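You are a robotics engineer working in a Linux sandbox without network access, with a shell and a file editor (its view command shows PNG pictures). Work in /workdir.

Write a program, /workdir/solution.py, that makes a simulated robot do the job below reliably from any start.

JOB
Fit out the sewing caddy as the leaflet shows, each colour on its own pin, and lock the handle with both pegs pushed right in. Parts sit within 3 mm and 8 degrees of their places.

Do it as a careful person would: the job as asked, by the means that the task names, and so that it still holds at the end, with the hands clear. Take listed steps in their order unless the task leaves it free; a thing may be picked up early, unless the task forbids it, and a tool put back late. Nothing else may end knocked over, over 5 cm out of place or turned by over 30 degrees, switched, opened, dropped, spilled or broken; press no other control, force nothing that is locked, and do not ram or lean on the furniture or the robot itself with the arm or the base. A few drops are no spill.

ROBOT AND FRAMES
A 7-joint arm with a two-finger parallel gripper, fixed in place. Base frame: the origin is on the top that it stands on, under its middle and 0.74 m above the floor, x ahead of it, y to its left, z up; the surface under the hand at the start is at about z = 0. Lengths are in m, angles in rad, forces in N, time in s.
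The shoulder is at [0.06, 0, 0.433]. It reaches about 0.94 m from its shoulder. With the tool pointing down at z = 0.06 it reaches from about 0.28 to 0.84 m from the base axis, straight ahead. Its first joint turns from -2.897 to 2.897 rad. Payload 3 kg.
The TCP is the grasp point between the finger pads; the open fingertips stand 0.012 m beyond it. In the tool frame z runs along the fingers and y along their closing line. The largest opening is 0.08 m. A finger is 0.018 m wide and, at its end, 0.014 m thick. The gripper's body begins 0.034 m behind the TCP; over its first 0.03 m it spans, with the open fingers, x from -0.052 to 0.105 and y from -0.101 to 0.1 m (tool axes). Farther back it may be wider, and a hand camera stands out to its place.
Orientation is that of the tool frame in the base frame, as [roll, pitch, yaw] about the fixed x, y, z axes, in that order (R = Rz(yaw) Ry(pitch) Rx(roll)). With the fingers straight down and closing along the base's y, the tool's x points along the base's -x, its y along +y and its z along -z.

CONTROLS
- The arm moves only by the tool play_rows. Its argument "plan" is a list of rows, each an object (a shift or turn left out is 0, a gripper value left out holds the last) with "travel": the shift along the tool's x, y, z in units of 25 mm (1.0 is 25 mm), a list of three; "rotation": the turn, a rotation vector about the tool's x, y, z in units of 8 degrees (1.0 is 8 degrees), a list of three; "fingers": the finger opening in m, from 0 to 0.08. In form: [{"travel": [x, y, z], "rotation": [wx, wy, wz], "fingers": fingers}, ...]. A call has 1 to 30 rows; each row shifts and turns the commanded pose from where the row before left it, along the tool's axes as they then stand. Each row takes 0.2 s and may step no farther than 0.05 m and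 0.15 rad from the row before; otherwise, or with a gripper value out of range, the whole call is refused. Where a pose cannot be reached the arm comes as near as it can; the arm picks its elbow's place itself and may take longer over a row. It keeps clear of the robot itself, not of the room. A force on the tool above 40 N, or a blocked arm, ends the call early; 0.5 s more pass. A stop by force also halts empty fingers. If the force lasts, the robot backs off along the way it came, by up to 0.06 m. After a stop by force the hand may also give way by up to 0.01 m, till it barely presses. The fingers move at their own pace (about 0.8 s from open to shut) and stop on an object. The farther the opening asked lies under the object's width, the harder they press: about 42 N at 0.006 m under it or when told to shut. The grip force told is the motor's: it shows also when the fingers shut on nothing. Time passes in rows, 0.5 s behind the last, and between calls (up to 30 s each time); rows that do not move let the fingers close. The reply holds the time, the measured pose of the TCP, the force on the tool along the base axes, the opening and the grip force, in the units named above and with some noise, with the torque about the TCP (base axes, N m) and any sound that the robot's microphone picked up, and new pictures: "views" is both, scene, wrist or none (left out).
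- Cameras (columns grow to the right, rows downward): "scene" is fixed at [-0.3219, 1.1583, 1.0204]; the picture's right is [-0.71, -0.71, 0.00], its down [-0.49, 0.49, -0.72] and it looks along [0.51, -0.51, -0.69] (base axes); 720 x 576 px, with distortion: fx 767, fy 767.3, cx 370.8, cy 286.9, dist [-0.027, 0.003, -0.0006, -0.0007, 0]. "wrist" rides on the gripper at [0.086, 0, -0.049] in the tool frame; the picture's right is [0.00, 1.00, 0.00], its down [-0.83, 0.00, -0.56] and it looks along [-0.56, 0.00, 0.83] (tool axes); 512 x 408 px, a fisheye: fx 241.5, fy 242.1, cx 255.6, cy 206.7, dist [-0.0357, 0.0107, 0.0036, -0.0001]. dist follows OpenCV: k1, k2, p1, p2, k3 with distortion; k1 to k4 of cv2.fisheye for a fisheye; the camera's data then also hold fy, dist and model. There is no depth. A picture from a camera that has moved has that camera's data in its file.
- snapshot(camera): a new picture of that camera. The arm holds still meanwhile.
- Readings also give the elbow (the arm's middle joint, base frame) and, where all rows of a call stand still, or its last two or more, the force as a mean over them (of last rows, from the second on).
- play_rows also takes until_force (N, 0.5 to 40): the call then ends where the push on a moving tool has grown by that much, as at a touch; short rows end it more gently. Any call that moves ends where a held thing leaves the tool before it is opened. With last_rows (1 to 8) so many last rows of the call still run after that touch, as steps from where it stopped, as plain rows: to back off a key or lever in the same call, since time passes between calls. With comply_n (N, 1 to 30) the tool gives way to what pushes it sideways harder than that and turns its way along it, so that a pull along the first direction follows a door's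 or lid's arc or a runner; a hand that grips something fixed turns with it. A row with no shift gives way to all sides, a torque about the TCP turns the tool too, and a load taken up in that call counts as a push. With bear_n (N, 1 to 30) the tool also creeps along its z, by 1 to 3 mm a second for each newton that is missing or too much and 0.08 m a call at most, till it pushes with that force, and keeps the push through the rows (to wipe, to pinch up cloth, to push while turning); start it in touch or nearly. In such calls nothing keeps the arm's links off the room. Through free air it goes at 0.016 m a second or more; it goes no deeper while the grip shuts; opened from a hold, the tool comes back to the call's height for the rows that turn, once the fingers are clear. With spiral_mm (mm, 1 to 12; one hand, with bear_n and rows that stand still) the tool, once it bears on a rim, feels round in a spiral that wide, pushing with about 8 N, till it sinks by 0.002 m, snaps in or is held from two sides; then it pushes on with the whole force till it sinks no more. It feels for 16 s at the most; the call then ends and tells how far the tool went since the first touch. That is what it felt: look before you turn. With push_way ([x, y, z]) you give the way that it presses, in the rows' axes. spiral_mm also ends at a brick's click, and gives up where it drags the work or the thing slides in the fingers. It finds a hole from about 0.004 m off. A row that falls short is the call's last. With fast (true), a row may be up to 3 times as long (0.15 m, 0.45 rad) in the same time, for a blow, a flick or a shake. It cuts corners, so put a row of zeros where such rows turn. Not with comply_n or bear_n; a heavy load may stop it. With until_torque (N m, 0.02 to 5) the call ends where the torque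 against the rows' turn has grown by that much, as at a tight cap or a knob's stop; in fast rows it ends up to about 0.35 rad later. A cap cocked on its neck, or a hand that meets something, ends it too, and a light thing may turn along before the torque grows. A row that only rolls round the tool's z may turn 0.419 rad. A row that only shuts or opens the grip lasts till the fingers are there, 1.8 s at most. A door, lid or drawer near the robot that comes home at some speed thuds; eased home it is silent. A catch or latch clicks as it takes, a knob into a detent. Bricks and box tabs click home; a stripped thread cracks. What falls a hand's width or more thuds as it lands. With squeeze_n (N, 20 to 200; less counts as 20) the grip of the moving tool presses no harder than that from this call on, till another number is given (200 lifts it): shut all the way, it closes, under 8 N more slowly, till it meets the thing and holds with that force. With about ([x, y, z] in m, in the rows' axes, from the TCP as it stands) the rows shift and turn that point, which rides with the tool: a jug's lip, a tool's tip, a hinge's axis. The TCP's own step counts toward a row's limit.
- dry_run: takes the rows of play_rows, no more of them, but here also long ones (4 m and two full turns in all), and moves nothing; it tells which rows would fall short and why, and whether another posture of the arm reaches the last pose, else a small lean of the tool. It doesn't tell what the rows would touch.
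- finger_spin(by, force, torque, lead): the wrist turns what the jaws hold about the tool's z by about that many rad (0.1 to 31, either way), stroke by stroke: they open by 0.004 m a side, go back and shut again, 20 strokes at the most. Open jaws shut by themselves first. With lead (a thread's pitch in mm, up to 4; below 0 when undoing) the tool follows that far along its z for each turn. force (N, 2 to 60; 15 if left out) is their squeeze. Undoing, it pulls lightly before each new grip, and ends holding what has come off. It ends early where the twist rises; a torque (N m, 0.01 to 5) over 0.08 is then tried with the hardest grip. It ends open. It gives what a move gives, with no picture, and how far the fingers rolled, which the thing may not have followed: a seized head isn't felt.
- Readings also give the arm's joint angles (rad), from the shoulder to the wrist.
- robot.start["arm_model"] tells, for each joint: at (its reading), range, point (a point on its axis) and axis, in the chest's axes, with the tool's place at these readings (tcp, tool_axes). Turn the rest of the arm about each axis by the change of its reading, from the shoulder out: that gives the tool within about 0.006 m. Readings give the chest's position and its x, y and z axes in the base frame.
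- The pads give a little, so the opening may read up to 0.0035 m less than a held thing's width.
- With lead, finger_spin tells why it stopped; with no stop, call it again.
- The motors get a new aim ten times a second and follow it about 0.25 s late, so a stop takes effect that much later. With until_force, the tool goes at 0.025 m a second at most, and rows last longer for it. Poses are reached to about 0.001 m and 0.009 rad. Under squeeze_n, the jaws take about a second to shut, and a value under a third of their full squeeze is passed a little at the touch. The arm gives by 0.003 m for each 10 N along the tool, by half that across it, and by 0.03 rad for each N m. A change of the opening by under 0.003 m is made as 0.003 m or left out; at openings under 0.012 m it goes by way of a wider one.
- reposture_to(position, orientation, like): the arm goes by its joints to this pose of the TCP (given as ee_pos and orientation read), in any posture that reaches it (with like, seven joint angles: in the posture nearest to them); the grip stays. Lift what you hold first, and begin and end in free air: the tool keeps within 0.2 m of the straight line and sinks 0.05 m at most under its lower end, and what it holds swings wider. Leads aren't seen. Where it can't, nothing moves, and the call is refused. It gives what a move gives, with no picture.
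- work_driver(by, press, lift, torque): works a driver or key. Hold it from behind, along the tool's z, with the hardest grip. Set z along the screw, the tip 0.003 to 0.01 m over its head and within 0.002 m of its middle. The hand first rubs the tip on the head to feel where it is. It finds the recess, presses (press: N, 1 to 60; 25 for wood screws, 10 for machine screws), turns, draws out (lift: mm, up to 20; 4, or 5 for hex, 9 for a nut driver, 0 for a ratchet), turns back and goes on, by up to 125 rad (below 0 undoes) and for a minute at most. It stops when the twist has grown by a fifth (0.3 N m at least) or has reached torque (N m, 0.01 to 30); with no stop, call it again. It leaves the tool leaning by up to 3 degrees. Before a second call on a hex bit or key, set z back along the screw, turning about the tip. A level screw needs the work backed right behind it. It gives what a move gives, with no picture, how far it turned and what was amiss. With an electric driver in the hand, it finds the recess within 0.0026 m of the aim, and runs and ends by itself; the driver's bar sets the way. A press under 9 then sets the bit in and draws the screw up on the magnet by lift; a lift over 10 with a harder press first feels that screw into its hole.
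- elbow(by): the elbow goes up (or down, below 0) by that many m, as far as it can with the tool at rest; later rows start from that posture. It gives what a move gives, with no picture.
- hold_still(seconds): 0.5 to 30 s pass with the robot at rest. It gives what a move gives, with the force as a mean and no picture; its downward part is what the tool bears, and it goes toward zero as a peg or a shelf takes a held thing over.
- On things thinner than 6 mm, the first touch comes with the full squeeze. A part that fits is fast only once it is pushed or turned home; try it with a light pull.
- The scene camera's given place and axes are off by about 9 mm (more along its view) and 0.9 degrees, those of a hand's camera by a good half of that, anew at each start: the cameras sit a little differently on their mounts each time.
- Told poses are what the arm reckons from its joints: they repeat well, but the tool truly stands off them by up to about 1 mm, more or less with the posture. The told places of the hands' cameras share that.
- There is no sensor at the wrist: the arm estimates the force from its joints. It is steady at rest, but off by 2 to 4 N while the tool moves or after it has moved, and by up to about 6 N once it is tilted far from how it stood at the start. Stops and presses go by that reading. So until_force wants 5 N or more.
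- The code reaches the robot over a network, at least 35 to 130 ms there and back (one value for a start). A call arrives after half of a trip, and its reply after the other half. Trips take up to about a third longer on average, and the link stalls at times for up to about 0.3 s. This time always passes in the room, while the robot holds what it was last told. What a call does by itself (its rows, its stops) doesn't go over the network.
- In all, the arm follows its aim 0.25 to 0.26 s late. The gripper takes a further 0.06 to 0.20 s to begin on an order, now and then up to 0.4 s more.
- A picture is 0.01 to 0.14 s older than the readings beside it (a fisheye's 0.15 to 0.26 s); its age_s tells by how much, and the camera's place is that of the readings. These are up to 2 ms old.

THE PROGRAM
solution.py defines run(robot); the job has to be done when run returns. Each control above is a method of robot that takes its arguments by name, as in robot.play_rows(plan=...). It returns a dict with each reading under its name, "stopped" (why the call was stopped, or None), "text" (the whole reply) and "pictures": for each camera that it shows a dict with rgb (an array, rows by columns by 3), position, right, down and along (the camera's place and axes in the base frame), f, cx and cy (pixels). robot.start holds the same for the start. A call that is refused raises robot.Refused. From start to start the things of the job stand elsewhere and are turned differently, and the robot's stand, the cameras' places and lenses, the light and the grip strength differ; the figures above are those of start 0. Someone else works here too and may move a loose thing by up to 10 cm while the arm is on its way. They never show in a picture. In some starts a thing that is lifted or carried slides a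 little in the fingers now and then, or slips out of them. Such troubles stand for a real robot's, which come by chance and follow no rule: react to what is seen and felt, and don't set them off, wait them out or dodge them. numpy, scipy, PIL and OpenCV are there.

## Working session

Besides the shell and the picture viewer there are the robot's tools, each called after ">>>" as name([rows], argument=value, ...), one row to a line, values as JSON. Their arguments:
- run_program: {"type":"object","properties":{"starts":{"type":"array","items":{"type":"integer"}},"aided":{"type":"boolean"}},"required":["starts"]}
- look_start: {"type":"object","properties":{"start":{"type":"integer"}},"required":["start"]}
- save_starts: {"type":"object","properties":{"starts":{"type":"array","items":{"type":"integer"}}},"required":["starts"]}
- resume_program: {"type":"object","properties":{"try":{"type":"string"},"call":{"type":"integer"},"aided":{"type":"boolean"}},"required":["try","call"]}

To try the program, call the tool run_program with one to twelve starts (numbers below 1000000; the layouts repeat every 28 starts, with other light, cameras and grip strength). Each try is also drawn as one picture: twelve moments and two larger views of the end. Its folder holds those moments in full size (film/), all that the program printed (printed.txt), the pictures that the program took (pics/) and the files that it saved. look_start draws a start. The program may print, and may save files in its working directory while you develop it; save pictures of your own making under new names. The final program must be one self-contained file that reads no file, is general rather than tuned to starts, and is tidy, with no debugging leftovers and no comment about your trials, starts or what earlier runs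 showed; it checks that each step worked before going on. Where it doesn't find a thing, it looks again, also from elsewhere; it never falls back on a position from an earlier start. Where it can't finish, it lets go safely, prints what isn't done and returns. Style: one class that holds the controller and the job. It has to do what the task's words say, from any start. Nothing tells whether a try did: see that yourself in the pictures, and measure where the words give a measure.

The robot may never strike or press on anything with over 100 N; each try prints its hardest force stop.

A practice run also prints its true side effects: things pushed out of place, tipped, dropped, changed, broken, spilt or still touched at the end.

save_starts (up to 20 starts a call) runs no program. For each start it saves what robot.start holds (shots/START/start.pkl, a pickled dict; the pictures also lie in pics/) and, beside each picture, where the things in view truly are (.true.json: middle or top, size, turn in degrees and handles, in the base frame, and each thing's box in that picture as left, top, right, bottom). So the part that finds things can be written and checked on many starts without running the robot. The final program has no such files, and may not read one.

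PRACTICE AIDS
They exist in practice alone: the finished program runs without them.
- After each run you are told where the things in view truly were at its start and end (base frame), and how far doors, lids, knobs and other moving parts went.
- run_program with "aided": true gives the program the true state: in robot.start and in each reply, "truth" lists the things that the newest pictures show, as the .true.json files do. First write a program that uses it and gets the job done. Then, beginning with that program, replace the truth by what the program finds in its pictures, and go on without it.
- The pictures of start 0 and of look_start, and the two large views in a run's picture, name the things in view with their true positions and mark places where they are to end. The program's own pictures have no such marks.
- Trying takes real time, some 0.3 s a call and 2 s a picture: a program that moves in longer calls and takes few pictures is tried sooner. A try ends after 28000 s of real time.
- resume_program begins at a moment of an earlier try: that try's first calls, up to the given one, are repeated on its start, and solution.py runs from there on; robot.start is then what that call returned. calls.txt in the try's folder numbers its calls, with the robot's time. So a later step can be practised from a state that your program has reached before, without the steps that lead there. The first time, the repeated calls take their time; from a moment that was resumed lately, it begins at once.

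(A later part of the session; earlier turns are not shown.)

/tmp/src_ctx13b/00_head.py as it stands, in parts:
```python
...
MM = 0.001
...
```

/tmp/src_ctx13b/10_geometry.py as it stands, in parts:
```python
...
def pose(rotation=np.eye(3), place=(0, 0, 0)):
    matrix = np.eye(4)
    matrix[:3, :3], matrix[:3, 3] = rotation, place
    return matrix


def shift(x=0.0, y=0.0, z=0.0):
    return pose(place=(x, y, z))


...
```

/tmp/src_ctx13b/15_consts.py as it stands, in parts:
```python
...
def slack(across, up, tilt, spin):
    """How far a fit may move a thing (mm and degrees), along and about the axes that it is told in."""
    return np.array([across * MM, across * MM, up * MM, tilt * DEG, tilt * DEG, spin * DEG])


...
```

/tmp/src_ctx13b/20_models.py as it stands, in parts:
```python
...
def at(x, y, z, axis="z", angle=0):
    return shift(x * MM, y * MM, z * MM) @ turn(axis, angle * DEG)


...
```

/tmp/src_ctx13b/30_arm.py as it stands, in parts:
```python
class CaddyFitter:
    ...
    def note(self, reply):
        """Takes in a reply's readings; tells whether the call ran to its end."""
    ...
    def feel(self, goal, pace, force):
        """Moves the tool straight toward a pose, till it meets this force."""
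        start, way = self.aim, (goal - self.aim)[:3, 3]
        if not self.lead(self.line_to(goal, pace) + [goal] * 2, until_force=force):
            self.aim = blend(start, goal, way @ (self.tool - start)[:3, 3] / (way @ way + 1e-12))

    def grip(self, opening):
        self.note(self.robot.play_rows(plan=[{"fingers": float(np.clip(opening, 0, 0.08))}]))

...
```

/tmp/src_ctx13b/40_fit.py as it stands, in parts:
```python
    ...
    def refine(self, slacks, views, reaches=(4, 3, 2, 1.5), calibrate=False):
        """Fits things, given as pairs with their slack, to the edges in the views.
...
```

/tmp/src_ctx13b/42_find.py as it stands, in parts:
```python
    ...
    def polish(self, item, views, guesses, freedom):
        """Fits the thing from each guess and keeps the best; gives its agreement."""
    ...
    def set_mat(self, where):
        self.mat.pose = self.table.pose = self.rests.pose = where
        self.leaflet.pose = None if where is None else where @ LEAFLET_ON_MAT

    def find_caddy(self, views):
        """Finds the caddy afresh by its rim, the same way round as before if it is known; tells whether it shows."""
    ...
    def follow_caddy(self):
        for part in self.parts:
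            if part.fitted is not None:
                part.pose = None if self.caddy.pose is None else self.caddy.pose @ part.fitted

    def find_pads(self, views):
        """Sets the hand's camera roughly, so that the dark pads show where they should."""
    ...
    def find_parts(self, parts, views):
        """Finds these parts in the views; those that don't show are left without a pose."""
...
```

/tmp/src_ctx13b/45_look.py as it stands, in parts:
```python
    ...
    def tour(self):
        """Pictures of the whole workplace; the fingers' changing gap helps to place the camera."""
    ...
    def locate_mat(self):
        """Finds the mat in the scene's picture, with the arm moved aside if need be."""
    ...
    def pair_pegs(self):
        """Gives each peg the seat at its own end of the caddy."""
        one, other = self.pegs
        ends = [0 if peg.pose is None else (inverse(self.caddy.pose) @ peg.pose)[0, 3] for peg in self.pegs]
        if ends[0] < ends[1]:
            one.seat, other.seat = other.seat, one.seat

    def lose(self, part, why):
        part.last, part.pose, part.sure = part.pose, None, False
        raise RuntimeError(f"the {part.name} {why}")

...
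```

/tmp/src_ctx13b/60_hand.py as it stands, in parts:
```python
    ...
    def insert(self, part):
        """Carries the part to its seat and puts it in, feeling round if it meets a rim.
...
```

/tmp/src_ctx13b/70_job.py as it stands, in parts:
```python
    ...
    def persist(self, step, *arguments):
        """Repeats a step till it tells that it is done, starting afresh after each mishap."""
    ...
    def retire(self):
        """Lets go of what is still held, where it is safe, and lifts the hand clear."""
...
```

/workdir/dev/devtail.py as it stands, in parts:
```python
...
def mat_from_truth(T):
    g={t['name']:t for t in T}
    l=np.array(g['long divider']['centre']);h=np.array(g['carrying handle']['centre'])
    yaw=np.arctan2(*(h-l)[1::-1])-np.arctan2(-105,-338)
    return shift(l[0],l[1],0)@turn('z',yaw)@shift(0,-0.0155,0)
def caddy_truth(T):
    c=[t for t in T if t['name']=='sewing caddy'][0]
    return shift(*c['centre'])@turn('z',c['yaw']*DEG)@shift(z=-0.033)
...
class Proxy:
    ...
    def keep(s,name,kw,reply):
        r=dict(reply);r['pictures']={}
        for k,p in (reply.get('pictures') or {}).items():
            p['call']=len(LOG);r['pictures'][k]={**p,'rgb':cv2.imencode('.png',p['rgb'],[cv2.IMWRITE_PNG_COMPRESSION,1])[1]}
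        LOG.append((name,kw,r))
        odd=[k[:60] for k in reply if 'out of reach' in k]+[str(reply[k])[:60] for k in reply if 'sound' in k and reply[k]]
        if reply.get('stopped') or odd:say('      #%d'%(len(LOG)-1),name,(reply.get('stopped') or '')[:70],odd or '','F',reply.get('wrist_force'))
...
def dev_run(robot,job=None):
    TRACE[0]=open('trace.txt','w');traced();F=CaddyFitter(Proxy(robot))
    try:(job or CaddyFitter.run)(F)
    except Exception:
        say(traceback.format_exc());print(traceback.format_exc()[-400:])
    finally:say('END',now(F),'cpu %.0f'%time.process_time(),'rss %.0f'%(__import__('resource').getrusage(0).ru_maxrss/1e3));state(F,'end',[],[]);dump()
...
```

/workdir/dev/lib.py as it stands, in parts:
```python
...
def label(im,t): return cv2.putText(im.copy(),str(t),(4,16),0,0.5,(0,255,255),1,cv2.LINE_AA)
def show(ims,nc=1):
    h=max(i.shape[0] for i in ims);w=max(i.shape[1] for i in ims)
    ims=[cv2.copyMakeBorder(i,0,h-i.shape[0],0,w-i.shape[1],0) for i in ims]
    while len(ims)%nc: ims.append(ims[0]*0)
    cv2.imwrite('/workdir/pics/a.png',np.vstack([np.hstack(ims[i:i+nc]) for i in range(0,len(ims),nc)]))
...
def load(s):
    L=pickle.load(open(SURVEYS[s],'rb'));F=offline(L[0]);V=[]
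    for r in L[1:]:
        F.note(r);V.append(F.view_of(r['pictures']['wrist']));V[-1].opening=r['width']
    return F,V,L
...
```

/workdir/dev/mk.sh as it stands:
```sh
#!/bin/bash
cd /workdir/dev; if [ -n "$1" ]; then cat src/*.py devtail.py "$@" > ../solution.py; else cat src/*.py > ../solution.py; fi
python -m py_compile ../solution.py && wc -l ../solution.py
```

>>> run_program(starts=[1000,1001,1002,1003,1004,1005,1006,1007])

```text
start 1000: the program ran to its end; ended at 1323 s after 489 calls; force stops 0; side effects: none; picture: runs/051_start1000/film.png
truly, at the start (base frame, m): sewing caddy middle [0.5, -0.228, 0.042], turned 180.0 degrees; long divider middle [0.5, -0.383, 0.027], turned 180.0 degrees; cross divider middle [0.775, -0.323, 0.027], turned -90.0 degrees; cross divider middle [0.715, -0.323, 0.027], turned -90.0 degrees; red cotton reel middle [0.157, -0.324, 0.035], turned -24.0 degrees; orange cotton reel middle [0.39, -0.007, 0.026], turned -22.0 degrees; yellow cotton reel middle [0.225, -0.388, 0.035], turned 180.0 degrees; green cotton reel middle [0.355, -0.074, 0.026], turned -161.0 degrees; blue cotton reel middle [0.185, -0.221, 0.035], turned 75.0 degrees; purple cotton reel middle [0.264, -0.225, 0.035], turned 135.0 degrees; wound bobbin middle [0.148, -0.271, 0.015], turned 66.0 degrees; pincushion middle [0.185, -0.163, 0.038], turned 180.0 degrees; needle case middle [0.16, -0.378, 0.046], turned 180.0 degrees; steel thimble middle [0.071, -0.224, 0.01], turned 74.0 degrees; carrying handle middle [0.838, -0.278, 0.072], turned -90.0 degrees; locking peg middle [0.775, -0.064, 0.009], turned 179.0 degrees
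truly, at the end (base frame, m): sewing caddy middle [0.5, -0.228, 0.042], turned 180.0 degrees; long divider middle [0.5, -0.228, 0.047], turned 180.0 degrees; cross divider middle [0.542, -0.229, 0.047], turned 90.0 degrees; cross divider middle [0.458, -0.229, 0.047], turned -90.0 degrees; orange cotton reel middle [0.565, -0.272, 0.055], turned -21.0 degrees; yellow cotton reel middle [0.519, -0.271, 0.055], turned 180.0 degrees; green cotton reel middle [0.48, -0.271, 0.055], turned 34.0 degrees; wound bobbin middle [0.418, -0.186, 0.066], turned -144.0 degrees; pincushion middle [0.583, -0.186, 0.058], turned -75.0 degrees; needle case middle [0.519, -0.187, 0.066], turned -60.0 degrees; steel thimble middle [0.48, -0.186, 0.067], turned -35.0 degrees; carrying handle middle [0.905, -0.304, 0.017], turned -73.0 degrees; locking peg middle [0.775, -0.064, 0.009], turned 179.0 degrees; locking peg middle [0.314, -0.158, 0.018], turned 37.0 degrees; small t-shirt middle [1.039, -0.211, 0.031], its own corners (two of the hem, then the upper outer ends) [[1.035, -0.132, 0.001], [1.043, -0.204, 0.001], [0.942, -0.26, 0.001], [1.116, -0.157, 0.001]], the middle of its top edge [1.017, -0.295, 0.005], 20% lying open; caddy board middle [0.5, -0.368, 0.012], turned 180.0 degrees
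Trying again: the handle slipped out of the fingers.
Trying again: the hand cannot bring the handle to its place.
Trying again: the hand cannot bring the handle to its place.
Trying again: the hand cannot bring the handle to its place.
Trying again: the hand cannot bring the handle to its place.
Trying again: the hand cannot bring the handle to its place.
Trying again: the hand cannot bring the handle to its place.
Trying again: the hand cannot bring the handle to its place.
Trying again: the hand cannot bring the handle to its place.
Trying again: the hand cannot bring the handle to its place.
Trying again: the hand cannot bring the handle to its place.
Trying again: the hand cannot bring the handle to its place.
Trying again: the hand cannot bring the handle to its place.
Giving up: no attempt is left.
Not fitted: handle, peg, peg.

start 1001: the program ran to its end; ended at 1389 s after 559 calls; force stops 0; side effects: none; picture: runs/051_start1001/film.png
truly, at the start (base frame, m): sewing caddy middle [0.51, -0.23, 0.042], turned -180.0 degrees; long divider middle [0.51, -0.385, 0.027], turned -180.0 degrees; cross divider middle [0.785, -0.325, 0.027], turned -90.0 degrees; cross divider middle [0.725, -0.325, 0.027], turned -90.0 degrees; red cotton reel middle [0.18, -0.232, 0.035], turned -109.0 degrees; orange cotton reel middle [0.322, -0.207, 0.035], turned -36.0 degrees; yellow cotton reel middle [0.244, -0.336, 0.035], turned -124.0 degrees; green cotton reel middle [0.363, 0.011, 0.026], turned 73.0 degrees; blue cotton reel middle [0.235, -0.24, 0.035], turned -180.0 degrees; purple cotton reel middle [0.302, -0.338, 0.035], turned 165.0 degrees; wound bobbin middle [0.162, -0.292, 0.015], turned -151.0 degrees; pincushion middle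 [0.194, -0.165, 0.038], turned -180.0 degrees; needle case middle [0.17, -0.381, 0.046], turned -180.0 degrees; steel thimble middle [0.178, -0.335, 0.021], turned -87.0 degrees; carrying handle middle [0.848, -0.279, 0.072], turned -90.0 degrees; locking peg middle [0.752, -0.201, 0.018], turned -145.0 degrees
truly, at the end (base frame, m): sewing caddy middle [0.509, -0.23, 0.042], turned -180.0 degrees; long divider middle [0.509, -0.23, 0.047], turned -180.0 degrees; cross divider middle [0.551, -0.23, 0.047], turned 90.0 degrees; cross divider middle [0.467, -0.23, 0.047], turned -90.0 degrees; red cotton reel middle [0.611, -0.273, 0.055], turned -34.0 degrees; orange cotton reel middle [0.574, -0.273, 0.055], turned 10.0 degrees; yellow cotton reel middle [0.528, -0.273, 0.055], turned 40.0 degrees; green cotton reel middle [0.491, -0.273, 0.055], turned 73.0 degrees; blue cotton reel middle [0.446, -0.273, 0.055], turned -122.0 degrees; purple cotton reel middle [0.407, -0.272, 0.055], turned 59.0 degrees; wound bobbin middle [0.426, -0.188, 0.066], turned -150.0 degrees; pincushion middle [0.591, -0.188, 0.058], turned -90.0 degrees; needle case middle [0.526, -0.188, 0.066], turned -60.0 degrees; steel thimble middle [0.488, -0.188, 0.067], turned 153.0 degrees; carrying handle middle [0.509, -0.229, 0.088], turned -180.0 degrees; locking peg middle [0.657, -0.229, 0.045], turned 0.0 degrees
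The caddy is fitted out and its handle locked.

start 1002: the program ran to its end; ended at 1761 s after 669 calls; force stops 0; side effects: none; picture: runs/051_start1002/film.png
truly, at the start (base frame, m): sewing caddy middle [0.5, -0.228, 0.042], turned 180.0 degrees; long divider middle [0.5, -0.383, 0.027], turned 180.0 degrees; cross divider middle [0.775, -0.323, 0.027], turned -90.0 degrees; cross divider middle [0.715, -0.323, 0.027], turned -90.0 degrees; red cotton reel middle [0.225, -0.313, 0.035], turned 180.0 degrees; orange cotton reel middle [0.283, -0.113, 0.035], turned 148.0 degrees; yellow cotton reel middle [0.216, -0.365, 0.035], turned 146.0 degrees; green cotton reel middle [0.351, -0.039, 0.026], turned 27.0 degrees; blue cotton reel middle [0.225, -0.238, 0.035], turned 180.0 degrees; purple cotton reel middle [0.271, -0.381, 0.035], turned -9.0 degrees; wound bobbin middle [0.16, -0.243, 0.015], turned 180.0 degrees; pincushion middle [0.185, -0.163, 0.038], turned 180.0 degrees; needle case middle [0.143, -0.33, 0.046], turned 130.0 degrees; steel thimble middle [0.173, -0.281, 0.021], turned -74.0 degrees; carrying handle middle [0.838, -0.278, 0.072], turned -90.0 degrees; locking peg middle [0.74, -0.085, 0.009], turned -65.0 degrees
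truly, at the end (base frame, m): sewing caddy middle [0.501, -0.228, 0.042], turned -180.0 degrees; long divider middle [0.501, -0.228, 0.047], turned 180.0 degrees; cross divider middle [0.543, -0.229, 0.047], turned 90.0 degrees; cross divider middle [0.459, -0.228, 0.047], turned -90.0 degrees; red cotton reel middle [0.603, -0.271, 0.055], turned -88.0 degrees; orange cotton reel middle [0.565, -0.271, 0.055], turned -157.0 degrees; yellow cotton reel middle [0.52, -0.271, 0.055], turned -5.0 degrees; green cotton reel middle [0.482, -0.271, 0.055], turned 101.0 degrees; blue cotton reel middle [0.437, -0.271, 0.055], turned 15.0 degrees; purple cotton reel middle [0.399, -0.271, 0.055], turned -9.0 degrees; wound bobbin middle [0.418, -0.186, 0.066], turned -150.0 degrees; pincushion middle [0.585, -0.186, 0.058], turned -79.0 degrees; needle case middle [0.518, -0.186, 0.066], turned -19.0 degrees; steel thimble middle [0.48, -0.187, 0.067], turned -164.0 degrees; carrying handle middle [0.5, -0.228, 0.088], turned -180.0 degrees; locking peg middle [0.648, -0.228, 0.045], turned 0.0 degrees
Trying again: the green reel slipped out of the fingers.
The caddy is fitted out and its handle locked.

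start 1003: the program ran to its end; ended at 1774 s after 664 calls; force stops 0; side effects: none; picture: runs/051_start1003/film.png
truly, at the start (base frame, m): sewing caddy middle [0.5, -0.228, 0.042], turned 180.0 degrees; long divider middle [0.5, -0.383, 0.027], turned 180.0 degrees; cross divider middle [0.775, -0.323, 0.027], turned -90.0 degrees; cross divider middle [0.715, -0.323, 0.027], turned -90.0 degrees; red cotton reel middle [0.225, -0.313, 0.035], turned 180.0 degrees; orange cotton reel middle [0.29, -0.238, 0.035], turned 180.0 degrees; yellow cotton reel middle [0.24, -0.374, 0.035], turned -104.0 degrees; green cotton reel middle [0.315, -0.302, 0.035], turned -34.0 degrees; blue cotton reel middle [0.239, -0.235, 0.035], turned -38.0 degrees; purple cotton reel middle [0.312, -0.374, 0.035], turned 95.0 degrees; wound bobbin middle [0.16, -0.243, 0.015], turned 180.0 degrees; pincushion middle [0.185, -0.163, 0.038], turned 180.0 degrees; needle case middle [0.179, -0.348, 0.046], turned -70.0 degrees; steel thimble middle [0.095, -0.306, 0.012], turned -64.0 degrees; carrying handle middle [0.838, -0.278, 0.072], turned -90.0 degrees; locking peg middle [0.738, -0.185, 0.022], turned -107.0 degrees
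truly, at the end (base frame, m): sewing caddy middle [0.501, -0.228, 0.042], turned -180.0 degrees; long divider middle [0.501, -0.228, 0.047], turned -180.0 degrees; cross divider middle [0.543, -0.228, 0.047], turned 90.0 degrees; cross divider middle [0.459, -0.228, 0.047], turned -90.0 degrees; red cotton reel middle [0.603, -0.271, 0.055], turned -120.0 degrees; orange cotton reel middle [0.566, -0.271, 0.055], turned 0.0 degrees; yellow cotton reel middle [0.52, -0.27, 0.055], turned 16.0 degrees; green cotton reel middle [0.482, -0.271, 0.055], turned -109.0 degrees; blue cotton reel middle [0.438, -0.271, 0.055], turned 142.0 degrees; purple cotton reel middle [0.399, -0.271, 0.055], turned -85.0 degrees; wound bobbin middle [0.419, -0.186, 0.065], turned -75.0 degrees; pincushion middle [0.584, -0.186, 0.058], turned -161.0 degrees; needle case middle [0.519, -0.187, 0.066], turned 169.0 degrees; steel thimble middle [0.481, -0.186, 0.067], turned 70.0 degrees; carrying handle middle [0.5, -0.228, 0.088], turned -180.0 degrees; locking peg middle [0.648, -0.228, 0.045], turned 0.0 degrees
Trying again: the pincushion is not where it had been.
The caddy is fitted out and its handle locked.

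start 1004: the program ran to its end; ended at 1613 s after 570 calls; force stops 0; side effects: none; picture: runs/051_start1004/film.png
truly, at the start (base frame, m): sewing caddy middle [0.246, 0.438, 0.038], turned -8.0 degrees; long divider middle [0.433, 0.5, 0.027], turned -90.0 degrees; cross divider middle [0.373, 0.775, 0.027], turned 0.0 degrees; cross divider middle [0.373, 0.715, 0.027], turned 0.0 degrees; red cotton reel middle [0.384, 0.235, 0.035], turned 69.0 degrees; orange cotton reel middle [0.302, 0.285, 0.035], turned -174.0 degrees; yellow cotton reel middle [0.441, 0.205, 0.035], turned 51.0 degrees; green cotton reel middle [0.363, 0.29, 0.035], turned -90.0 degrees; blue cotton reel middle [0.26, 0.1, 0.014], turned -3.0 degrees; purple cotton reel middle [0.429, 0.292, 0.035], turned 22.0 degrees; wound bobbin middle [0.289, 0.183, 0.015], turned -9.0 degrees; pincushion middle [0.213, 0.185, 0.038], turned -90.0 degrees; needle case middle [0.428, 0.16, 0.046], turned -90.0 degrees; steel thimble middle [0.374, 0.16, 0.021], turned -41.0 degrees; carrying handle middle [0.328, 0.838, 0.072], turned 0.0 degrees; locking peg middle [0.159, 0.729, 0.013], turned 177.0 degrees
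truly, at the end (base frame, m): sewing caddy middle [0.246, 0.438, 0.038], turned -8.0 degrees; long divider middle [0.246, 0.438, 0.043], turned -8.0 degrees; cross divider middle [0.204, 0.444, 0.041], turned -98.0 degrees; cross divider middle [0.288, 0.432, 0.045], turned -98.0 degrees; red cotton reel middle [0.15, 0.494, 0.047], turned 136.0 degrees; orange cotton reel middle [0.188, 0.489, 0.048], turned 159.0 degrees; yellow cotton reel middle [0.232, 0.483, 0.05], turned -41.0 degrees; green cotton reel middle [0.27, 0.478, 0.052], turned -22.0 degrees; blue cotton reel middle [0.273, 0.699, 0.035], turned 117.0 degrees; purple cotton reel middle [0.429, 0.292, 0.035], turned 22.0 degrees; wound bobbin middle [0.289, 0.183, 0.015], turned -8.0 degrees; pincushion middle [0.213, 0.185, 0.038], turned -90.0 degrees; needle case middle [0.428, 0.16, 0.046], turned -90.0 degrees; steel thimble middle [0.374, 0.16, 0.021], turned -41.0 degrees; carrying handle middle [0.453, 0.559, 0.072], turned -90.0 degrees; locking peg middle [0.159, 0.728, 0.013], turned 177.0 degrees
Trying again: the cross divider slipped out of the fingers.
Trying again: there is no way to grasp the cross divider.
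Trying again: there is no way to grasp the cross divider.
Trying again: the orange reel slipped out of the fingers.
Trying again: the blue reel cannot be got at.
Trying again: the blue reel cannot be got at.
Trying again: the blue reel cannot be got at.
Trying again: the blue reel cannot be got at.
Trying again: the blue reel cannot be got at.
Trying again: the blue reel cannot be got at.
Trying again: the blue reel cannot be got at.
Trying again: the blue reel cannot be got at.
Trying again: the blue reel cannot be got at.
Trying again: the blue reel cannot be got at.
Giving up: no attempt is left.
Not fitted: blue reel, purple reel, pincushion, thimble, needle case, bobbin, handle, peg, peg.

start 1005: the program ran to its end; ended at 347 s after 136 calls; force stops 5, the hardest at 48 N; side effects: none; picture: runs/051_start1005/film.png
truly, at the start (base frame, m): sewing caddy middle [0.523, -0.207, 0.042], turned -84.0 degrees; long divider middle [0.5, -0.383, 0.027], turned 180.0 degrees; cross divider middle [0.775, -0.323, 0.027], turned -90.0 degrees; cross divider middle [0.715, -0.323, 0.027], turned -90.0 degrees; red cotton reel middle [0.241, -0.292, 0.035], turned -156.0 degrees; orange cotton reel middle [0.368, -0.293, 0.035], turned -145.0 degrees; yellow cotton reel middle [0.245, -0.391, 0.035], turned -101.0 degrees; green cotton reel middle [0.388, -0.05, 0.026], turned -88.0 degrees; blue cotton reel middle [0.254, -0.24, 0.035], turned -86.0 degrees; purple cotton reel middle [0.29, -0.388, 0.035], turned 180.0 degrees; wound bobbin middle [0.144, -0.271, 0.015], turned 95.0 degrees; pincushion middle [0.185, -0.163, 0.038], turned 180.0 degrees; needle case middle [0.094, -0.359, 0.011], turned 91.0 degrees; steel thimble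 middle [0.16, -0.308, 0.021], turned 180.0 degrees; carrying handle middle [0.838, -0.278, 0.072], turned -90.0 degrees; locking peg middle [0.721, -0.164, 0.026], turned 0.0 degrees
truly, at the end (base frame, m): sewing caddy middle [0.524, -0.207, 0.042], turned -84.0 degrees; long divider middle [0.525, -0.207, 0.047], turned -84.0 degrees; cross divider middle [0.521, -0.165, 0.066], turned -174.0 degrees; cross divider middle [0.529, -0.249, 0.047], turned 6.0 degrees; red cotton reel middle [0.241, -0.292, 0.035], turned -156.0 degrees; orange cotton reel middle [0.368, -0.293, 0.035], turned -145.0 degrees; yellow cotton reel middle [0.245, -0.391, 0.035], turned -101.0 degrees; green cotton reel middle [0.388, -0.05, 0.026], turned -88.0 degrees; blue cotton reel middle [0.254, -0.24, 0.035], turned -86.0 degrees; purple cotton reel middle [0.29, -0.388, 0.035], turned 180.0 degrees; wound bobbin middle [0.144, -0.271, 0.015], turned 95.0 degrees; pincushion middle [0.185, -0.163, 0.038], turned 180.0 degrees; needle case middle [0.094, -0.359, 0.011], turned 91.0 degrees; steel thimble middle [0.16, -0.308, 0.021], turned 180.0 degrees; carrying handle middle [0.668, -0.288, 0.044], turned 90.0 degrees; locking peg middle [0.722, -0.164, 0.026], turned -1.0 degrees
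Trying again: the handle slipped out of the fingers.
Trying again: the arm was held up.
Trying again: the hand cannot bring the cross divider to its place.
Trying again: the hand cannot bring the cross divider to its place.
Trying again: the hand cannot bring the cross divider to its place.
Trying again: the hand cannot bring the cross divider to its place.
Trying again: the hand cannot bring the cross divider to its place.
Trying again: the hand cannot bring the cross divider to its place.
Trying again: the hand cannot bring the cross divider to its place.
Trying again: the hand cannot bring the cross divider to its place.
Trying again: the hand cannot bring the cross divider to its place.
Trying again: the hand cannot bring the cross divider to its place.
Giving up: no attempt is left.
Not fitted: cross divider, red reel, orange reel, yellow reel, green reel, blue reel, purple reel, pincushion, thimble, needle case, bobbin, handle, peg, peg.

start 1006: the program ran to its end; ended at 467 s after 195 calls; force stops 10, the hardest at 44 N; side effects: none; picture: runs/051_start1006/film.png
truly, at the start (base frame, m): sewing caddy middle [0.5, -0.228, 0.042], turned 180.0 degrees; long divider middle [0.5, -0.383, 0.027], turned 180.0 degrees; cross divider middle [0.775, -0.323, 0.027], turned -90.0 degrees; cross divider middle [0.715, -0.323, 0.027], turned -90.0 degrees; red cotton reel middle [0.205, -0.302, 0.035], turned 138.0 degrees; orange cotton reel middle [0.35, -0.093, 0.026], turned -6.0 degrees; yellow cotton reel middle [0.225, -0.388, 0.035], turned 180.0 degrees; green cotton reel middle [0.313, -0.239, 0.035], turned -165.0 degrees; blue cotton reel middle [0.226, -0.218, 0.035], turned -11.0 degrees; purple cotton reel middle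 [0.276, -0.385, 0.035], turned 108.0 degrees; wound bobbin middle [0.16, -0.243, 0.015], turned 180.0 degrees; pincushion middle [0.185, -0.163, 0.038], turned 180.0 degrees; needle case middle [0.093, -0.393, 0.011], turned 88.0 degrees; steel thimble middle [0.121, -0.294, 0.01], turned -87.0 degrees; carrying handle middle [0.838, -0.278, 0.072], turned -90.0 degrees; locking peg middle [0.719, -0.128, 0.018], turned 24.0 degrees
truly, at the end (base frame, m): sewing caddy middle [0.5, -0.229, 0.042], turned 180.0 degrees; long divider middle [0.5, -0.229, 0.047], turned 180.0 degrees; cross divider middle [0.775, -0.324, 0.027], turned -90.0 degrees; cross divider middle [0.458, -0.229, 0.047], turned -90.0 degrees; red cotton reel middle [0.205, -0.302, 0.035], turned 138.0 degrees; orange cotton reel middle [0.35, -0.093, 0.026], turned -6.0 degrees; yellow cotton reel middle [0.225, -0.388, 0.035], turned 180.0 degrees; green cotton reel middle [0.313, -0.239, 0.035], turned -165.0 degrees; blue cotton reel middle [0.226, -0.218, 0.035], turned -11.0 degrees; purple cotton reel middle [0.276, -0.385, 0.035], turned 108.0 degrees; pincushion middle [0.185, -0.163, 0.038], turned 180.0 degrees; needle case middle [0.093, -0.393, 0.011], turned 88.0 degrees; steel thimble middle [0.121, -0.294, 0.01], turned -87.0 degrees; carrying handle middle [0.847, -0.279, 0.072], turned -90.0 degrees; locking peg middle [0.72, -0.129, 0.018], turned 24.0 degrees; locking peg middle [0.279, -0.164, 0.026], turned -180.0 degrees
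Trying again: the handle slipped out of the fingers.
Trying again: the arm was held up.
Trying again: the cross divider cannot be got at.
Trying again: the arm was held up.
Trying again: the cross divider cannot be got at.
Trying again: the arm was held up.
Trying again: the arm was held up.
Trying again: the arm was held up.
Trying again: the arm was held up.
Trying again: the arm was held up.
Trying again: the arm was held up.
Trying again: the arm was held up.
Giving up: no attempt is left.
Not fitted: cross divider, red reel, orange reel, yellow reel, green reel, blue reel, purple reel, pincushion, thimble, needle case, bobbin, handle, peg, peg.

start 1007: the program ran to its end; ended at 1498 s after 596 calls; force stops 0; side effects: none; picture: runs/051_start1007/film.png
truly, at the start (base frame, m): sewing caddy middle [0.5, -0.228, 0.042], turned 180.0 degrees; long divider middle [0.5, -0.383, 0.027], turned 180.0 degrees; cross divider middle [0.775, -0.323, 0.027], turned -90.0 degrees; cross divider middle [0.715, -0.323, 0.027], turned -90.0 degrees; red cotton reel middle [0.237, -0.343, 0.035], turned -163.0 degrees; orange cotton reel middle [0.296, -0.119, 0.035], turned 139.0 degrees; yellow cotton reel middle [0.19, -0.401, 0.035], turned 78.0 degrees; green cotton reel middle [0.319, -0.345, 0.035], turned 177.0 degrees; blue cotton reel middle [0.225, -0.238, 0.035], turned 180.0 degrees; purple cotton reel middle [0.274, -0.248, 0.035], turned 153.0 degrees; wound bobbin middle [0.16, -0.243, 0.015], turned 180.0 degrees; pincushion middle [0.185, -0.163, 0.038], turned 180.0 degrees; needle case middle [0.093, -0.329, 0.011], turned -90.0 degrees; steel thimble middle [0.178, -0.313, 0.021], turned 51.0 degrees; carrying handle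 middle [0.838, -0.278, 0.072], turned -90.0 degrees; locking peg middle [0.743, -0.11, 0.018], turned 1.0 degrees
truly, at the end (base frame, m): sewing caddy middle [0.499, -0.228, 0.042], turned -180.0 degrees; long divider middle [0.499, -0.228, 0.047], turned 180.0 degrees; cross divider middle [0.541, -0.228, 0.047], turned 90.0 degrees; cross divider middle [0.457, -0.228, 0.047], turned -90.0 degrees; red cotton reel middle [0.602, -0.271, 0.055], turned 2.0 degrees; orange cotton reel middle [0.563, -0.271, 0.055], turned 169.0 degrees; yellow cotton reel middle [0.518, -0.271, 0.055], turned 48.0 degrees; green cotton reel middle [0.481, -0.271, 0.055], turned -108.0 degrees; blue cotton reel middle [0.436, -0.272, 0.055], turned -135.0 degrees; purple cotton reel middle [0.398, -0.271, 0.055], turned -147.0 degrees; wound bobbin middle [0.416, -0.187, 0.066], turned -60.0 degrees; pincushion middle [0.582, -0.186, 0.058], turned -75.0 degrees; needle case middle [0.517, -0.186, 0.066], turned 81.0 degrees; steel thimble middle [0.479, -0.187, 0.067], turned 126.0 degrees; carrying handle middle [0.499, -0.228, 0.088], turned 0.0 degrees; locking peg middle [0.647, -0.228, 0.045], turned 1.0 degrees
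Trying again: the needle case does not go in.
The caddy is fitted out and its handle locked.
```

View /workdir/runs/051_start1000/film.png

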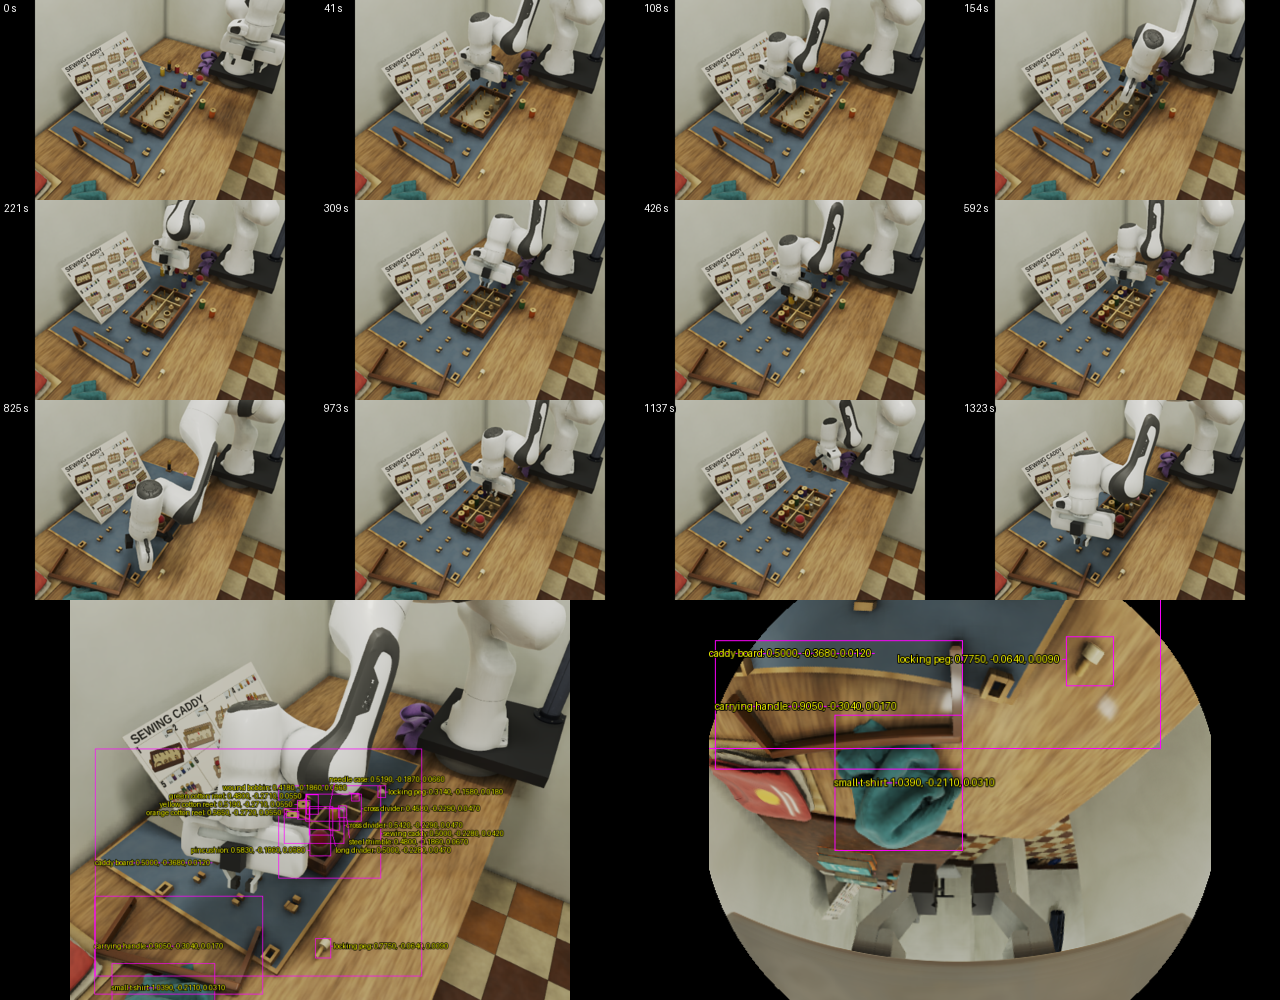

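View /workdir/runs/051_start1005/film.png

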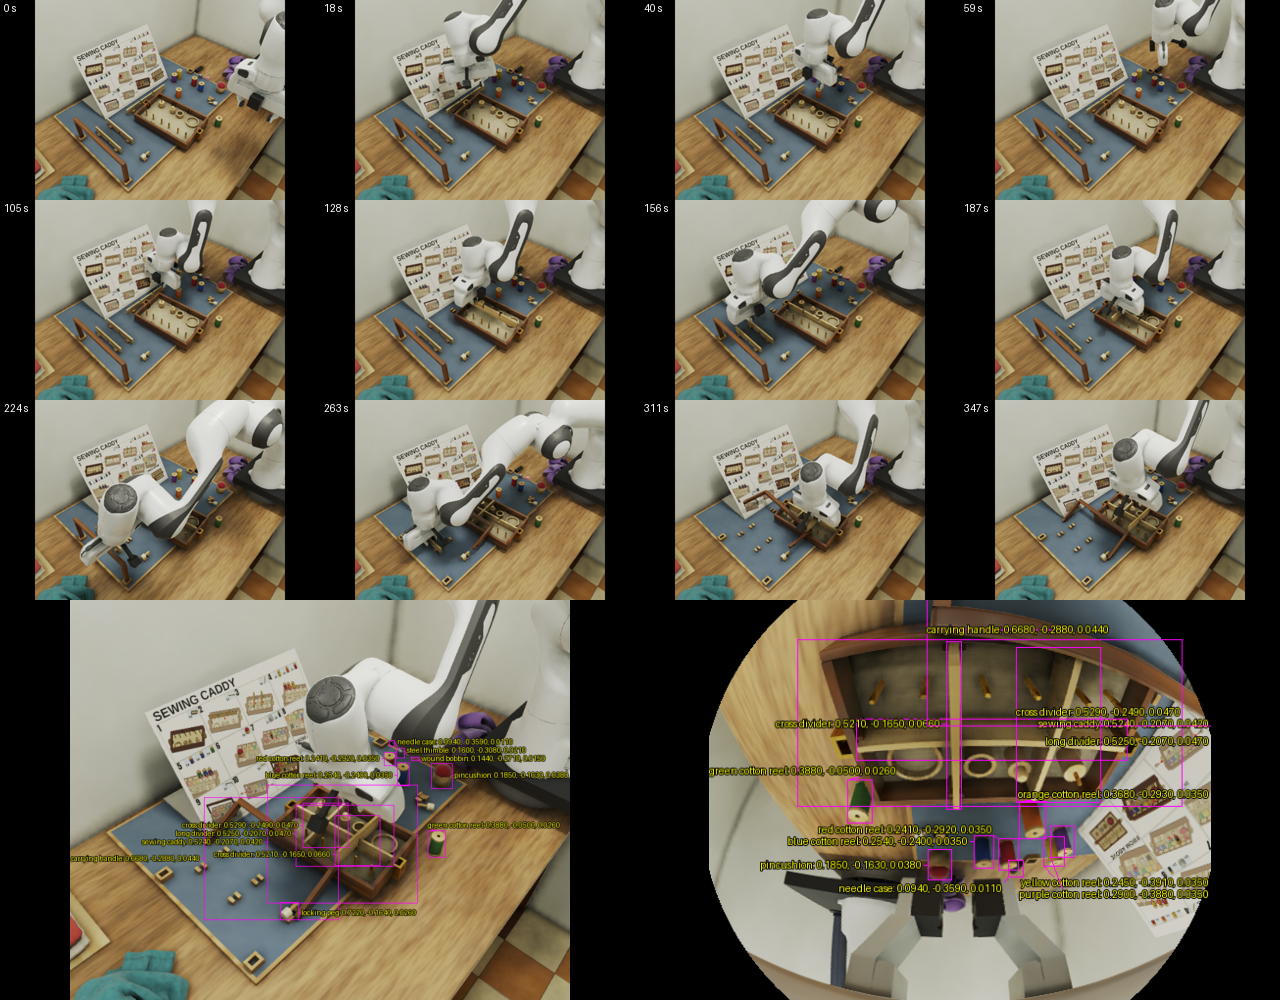

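View /workdir/runs/051_start1006/film.png

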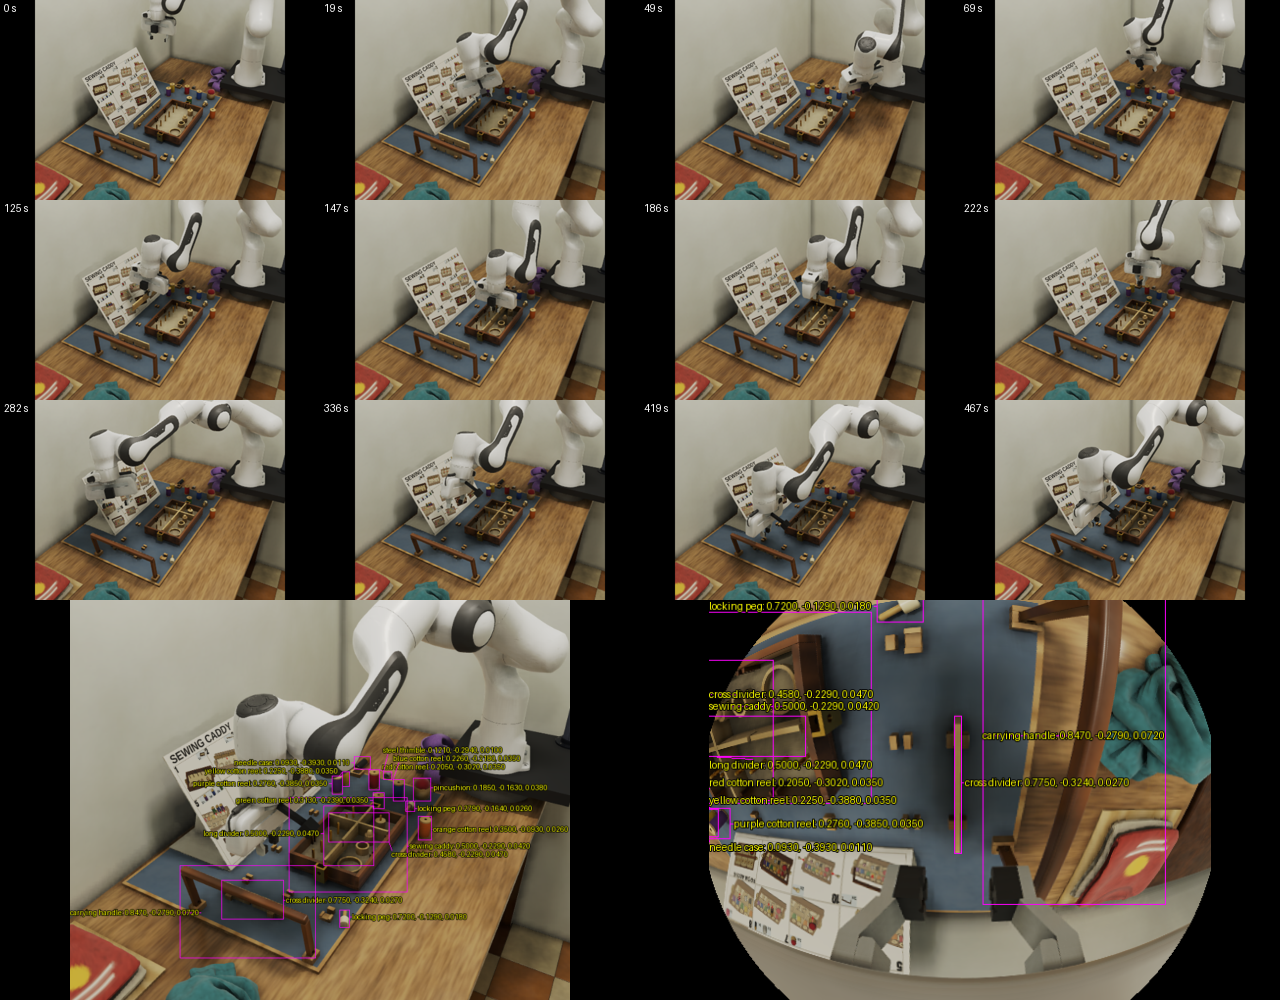

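```bash
cd /workdir/runs; ls 051_start1006 051_start1006/pics | head -30; sed -n 60,100p 051_start1006/calls.txt; cat 051_start1006/pics/$(ls 051_start1006/pics | grep json | sed -n 16p)
```

```text
051_start1006:
calls.txt
film
film.png
pics
printed.txt
solution.py

051_start1006/pics:
000_scene.json
000_scene.png
000_wrist.json
000_wrist.png
004_wrist.json
004_wrist.png
008_wrist.json
008_wrist.png
013_wrist.json
013_wrist.png
018_wrist.json
018_wrist.png
023_wrist.json
023_wrist.png
028_wrist.json
028_wrist.png
033_wrist.json
033_wrist.png
037_wrist.json
037_wrist.png
041_wrist.json
60 165.9 s reposture_to
61 167.1 s play_rows
62 168.1 s play_rows
63 169.4 s play_rows
64 173.8 s play_rows
65 175.0 s play_rows
66 178.2 s play_rows
67 183.0 s play_rows
68 185.7 s reposture_to
69 187.1 s play_rows
70 188.1 s play_rows
71 190.5 s play_rows
72 191.5 s play_rows
73 193.0 s play_rows
74 198.6 s play_rows
75 200.3 s play_rows
76 206.1 s play_rows
77 209.7 s play_rows
78 211.7 s play_rows
79 214.7 s play_rows
80 215.7 s play_rows
81 219.1 s play_rows
82 221.7 s reposture_to
83 222.8 s play_rows
84 223.8 s play_rows
85 230.7 s play_rows
86 237.1 s reposture_to
87 238.3 s play_rows
88 239.3 s play_rows
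89 240.6 s play_rows
90 245.0 s play_rows
91 246.1 s play_rows
92 248.6 s play_rows
93 249.8 s play_rows
94 252.2 s reposture_to
95 253.2 s play_rows
96 256.2 s play_rows
97 258.9 s play_rows
98 261.3 s reposture_to
99 262.5 s play_rows
100 263.5 s play_rows
{"position": [0.4131, -0.2282, 0.1505], "right": [-0.002, 1.0, -0.001], "down": [0.8254, 0.0023, 0.5645], "along": [0.5645, 0.0003, -0.8254], "f": 241.5, "cx": 255.6, "cy": 206.7, "fy": 242.1, "dist": [-0.0357, 0.0107, 0.0036, -0.0001], "model": "fisheye", "age_s": 0.18}
```

View /workdir/runs/051_start1004/film.png

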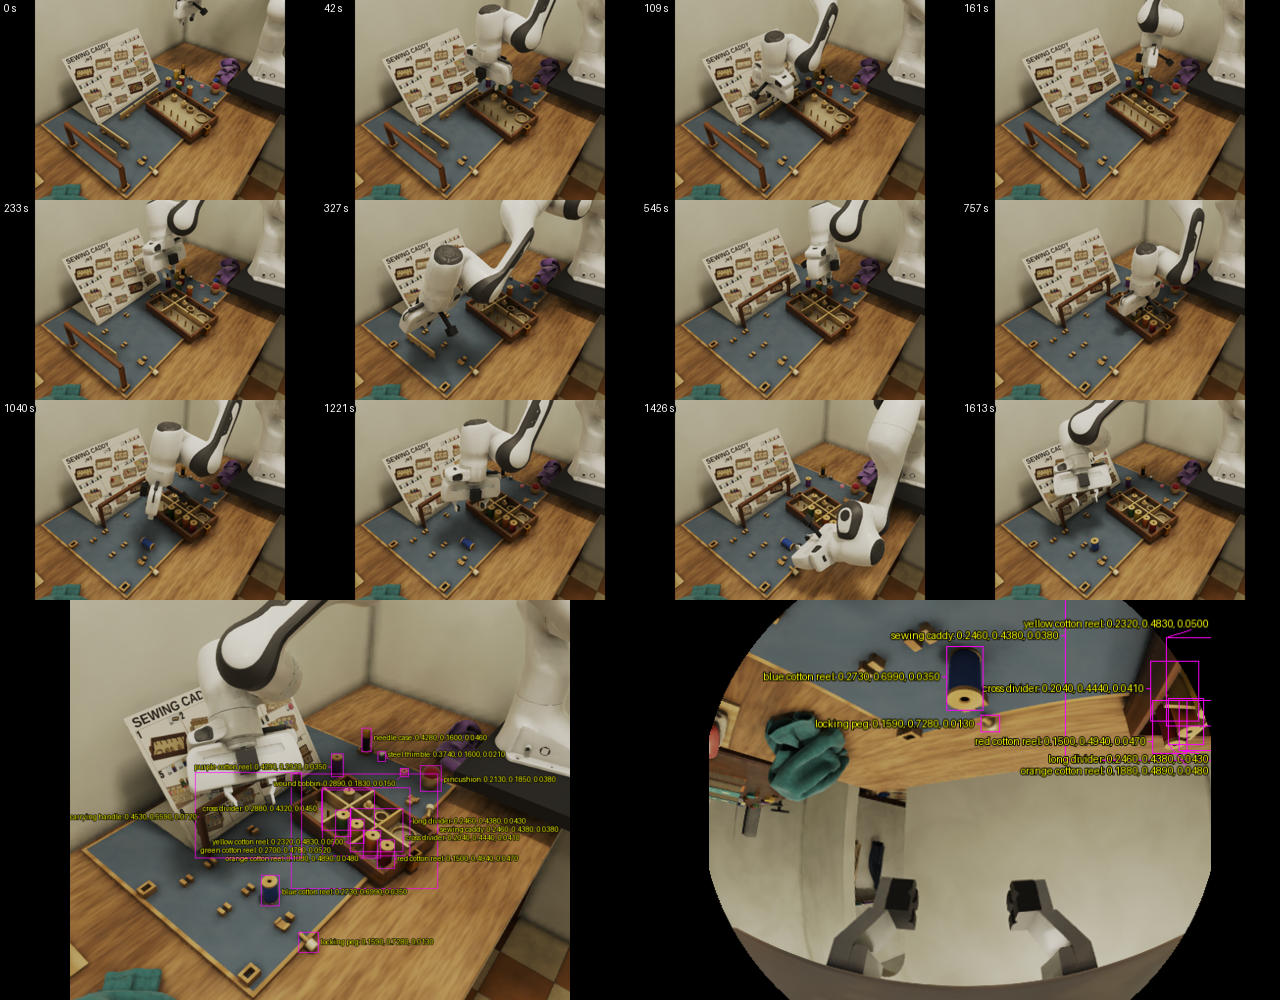

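>>> save_starts(starts=[1000,1004,1005,1006,1007])

```text
shots/1000: start.pkl, pics/000_scene.true.json, pics/000_wrist.true.json
shots/1004: start.pkl, pics/000_scene.true.json, pics/000_wrist.true.json
shots/1005: start.pkl, pics/000_scene.true.json, pics/000_wrist.true.json
shots/1006: start.pkl, pics/000_scene.true.json, pics/000_wrist.true.json
shots/1007: start.pkl, pics/000_scene.true.json, pics/000_wrist.true.json
```

```bash
cd /workdir/runs; for s in 1000 1005 1006; do echo $s; sed -n 84,104p 051_start$s/calls.txt | awk '{printf "%s:%s%s ", $1,$2,substr($4,1,1)}'; echo; done; echo 1004; tail -62 051_start1004/calls.txt | awk '{printf "%s:%s%s ", $1,$2,substr($4,1,1)}'; ls 051_start1004/pics | grep png | tail -14
```

```text
1000
84:227.6p 85:233.9r 86:235.1p 87:236.1p 88:237.4p 89:241.8p 90:243.0p 91:246.2p 92:251.2p 93:253.1r 94:255.3p 95:257.7r 96:258.9p 97:259.9p 98:261.2p 99:265.6p 100:266.9p 101:270.1p 102:274.4p 103:279.7r 104:281.1p 
1005
84:216.8p 85:224.4r 86:225.6p 87:226.5p 88:227.9p 89:232.2p 90:233.2p 91:236.3p 92:242.2p 93:247.9r 94:249.1p 95:255.8r 96:257.0p 97:257.9p 98:259.1p 99:263.5p 100:264.6p 101:267.8p 102:272.7p 103:279.5r 104:280.9p 
1006
84:223.8p 85:230.7p 86:237.1r 87:238.3p 88:239.3p 89:240.6p 90:245.0p 91:246.1p 92:248.6p 93:249.8p 94:252.2r 95:253.2p 96:256.2p 97:258.9p 98:261.3r 99:262.5p 100:263.5p 101:264.8p 102:265.9p 103:266.9p 104:269.9p 
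1004
509:1425.9r 510:1427.3p 511:1428.2p 512:1429.5p 513:1433.7p 514:1434.7p 515:1437.8p 516:1439.0p 517:1442.1p 518:1445.6r 519:1446.8p 520:1447.7p 521:1453.2r 522:1454.4p 523:1455.3p 524:1460.4r 525:1461.5p 526:1462.5p 527:1466.2r 528:1467.4p 529:1468.4p 530:1488.0p 531:1494.1r 532:1495.5p 533:1496.5p 534:1497.7p 535:1501.8p 536:1502.8p 537:1505.8p 538:1507.0p 539:1509.9p 540:1512.9r 541:1514.1p 542:1515.0p 543:1520.7r 544:1521.8p 545:1522.8p 546:1526.7r 547:1527.8p 548:1528.8p 549:1533.0r 550:1534.2p 551:1535.2p 552:1566.4p 553:1572.1r 554:1573.3p 555:1574.2p 556:1575.5p 557:1579.9p 558:1580.8p 559:1584.0p 560:1589.7p 561:1593.2r 562:1594.6p 563:1595.5p 564:1597.4p 565:1600.1p 566:1601.1p 567:1604.1p 568:1605.0p 569:1608.2p 570:1612.6p 558_wrist.png
561_wrist.png
566_wrist.png
575_wrist.png
578_wrist.png
581_wrist.png
584_wrist.png
588_wrist.png
598_wrist.png
601_wrist.png
604_wrist.png
607_wrist.png
611_wrist.png
620_wrist.png
```

```bash
cd /workdir/dev; cat > x_fresh2.py <<'E'
def fresh(robot,n,done,hints,upto=16,lost=()):
    import glob,json
    first=pickle.load(open(f'/workdir/shots/{n}/start.pkl','rb'));now_=robot.start
    T=json.load(open(glob.glob(f'/workdir/shots/{n}/pics/*scene*.true.json')[0]));T=T['things'] if isinstance(T,dict) else T
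    class R:
        start=first
        def __getattr__(s,n):return getattr(robot,n)
    def go(F):
        F.locate_mat();F.robot.keep('resume',{},now_);F.note(now_);F.aim=F.tool
        F.set_mat(mat_from_truth(T));F.caddy.pose=caddy_truth(T)
        for p in F.parts:p.pose=None if p.mark else F.mat.pose@p.rest
        for k,h in hints.items():F.parts[k].pose=F.parts[k].last=h(F) if callable(h) else h
        for k in done:F.parts[k].fitted=F.parts[k].seat
        F.follow_caddy();F.grip(.08 if F.tool[2,3]>.12 else F.opening+.007);F.feel(shift(z=max(.2-F.tool[2,3],.01))@F.aim,5*MM,15)
        V=F.tour();F.find_pads(V);F.polish(F.mat,V,[F.mat.pose],slack(5,.3,.1,1));F.set_mat(F.mat.pose);F.find_caddy(V)
        F.refine([(F.caddy,slack(3,2,2,1))],V,(4,3,2,1.5),calibrate=True);F.follow_caddy()
        for p in F.pegs:p.last=F.mat.pose@p.rest
        F.find_parts([p for k,p in enumerate(F.parts) if k not in done and k not in lost],V);F.pair_pegs()
        for k in lost:
            with suppress(RuntimeError):F.lose(F.parts[k],'was dropped')
        try:
            for p in F.parts[:upto] if isinstance(upto,int) else [F.parts[k] for k in upto]:
                if p.fitted is None:F.persist(F.install,p)
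        except RuntimeError as e:print('gave up',e)
        with suppress(RuntimeError):F.retire()
        print([p.name for k,p in enumerate(F.parts) if p.fitted is not None and k not in done],'fitted')
    dev_run(R(),go)
E
cat > x_case.py <<'E'
ATTEMPTS=3
def run(robot):fresh(robot,1004,range(7),{13:at(453,559,9,'z',90)},8)
E
./mk.sh x_fresh2.py x_case.py; python - <<'E'
import sys;sys.path.insert(0,'/workdir/dev')
from lib import *
ims=[label(cv2.imread(f'/workdir/runs/051_start1004/pics/{n}_wrist.png'),n) for n in (561,584,607)];show(ims,3)
E
grep -c . ../runs/051_start1004/calls.txt; ls ../runs/051_start1004/pics | grep png | sed 's/_wrist.png//' | tail -60 | tr '\n' ' '
```

```text
1924 ../solution.py
570
342 345 349 354 363 366 369 374 382 391 395 398 401 405 415 418 421 424 428 438 441 444 447 451 461 464 467 470 474 483 487 490 493 497 506 509 513 516 520 529 532 535 539 543 552 555 558 561 566 575 578 581 584 588 598 601 604 607 611 620 
```

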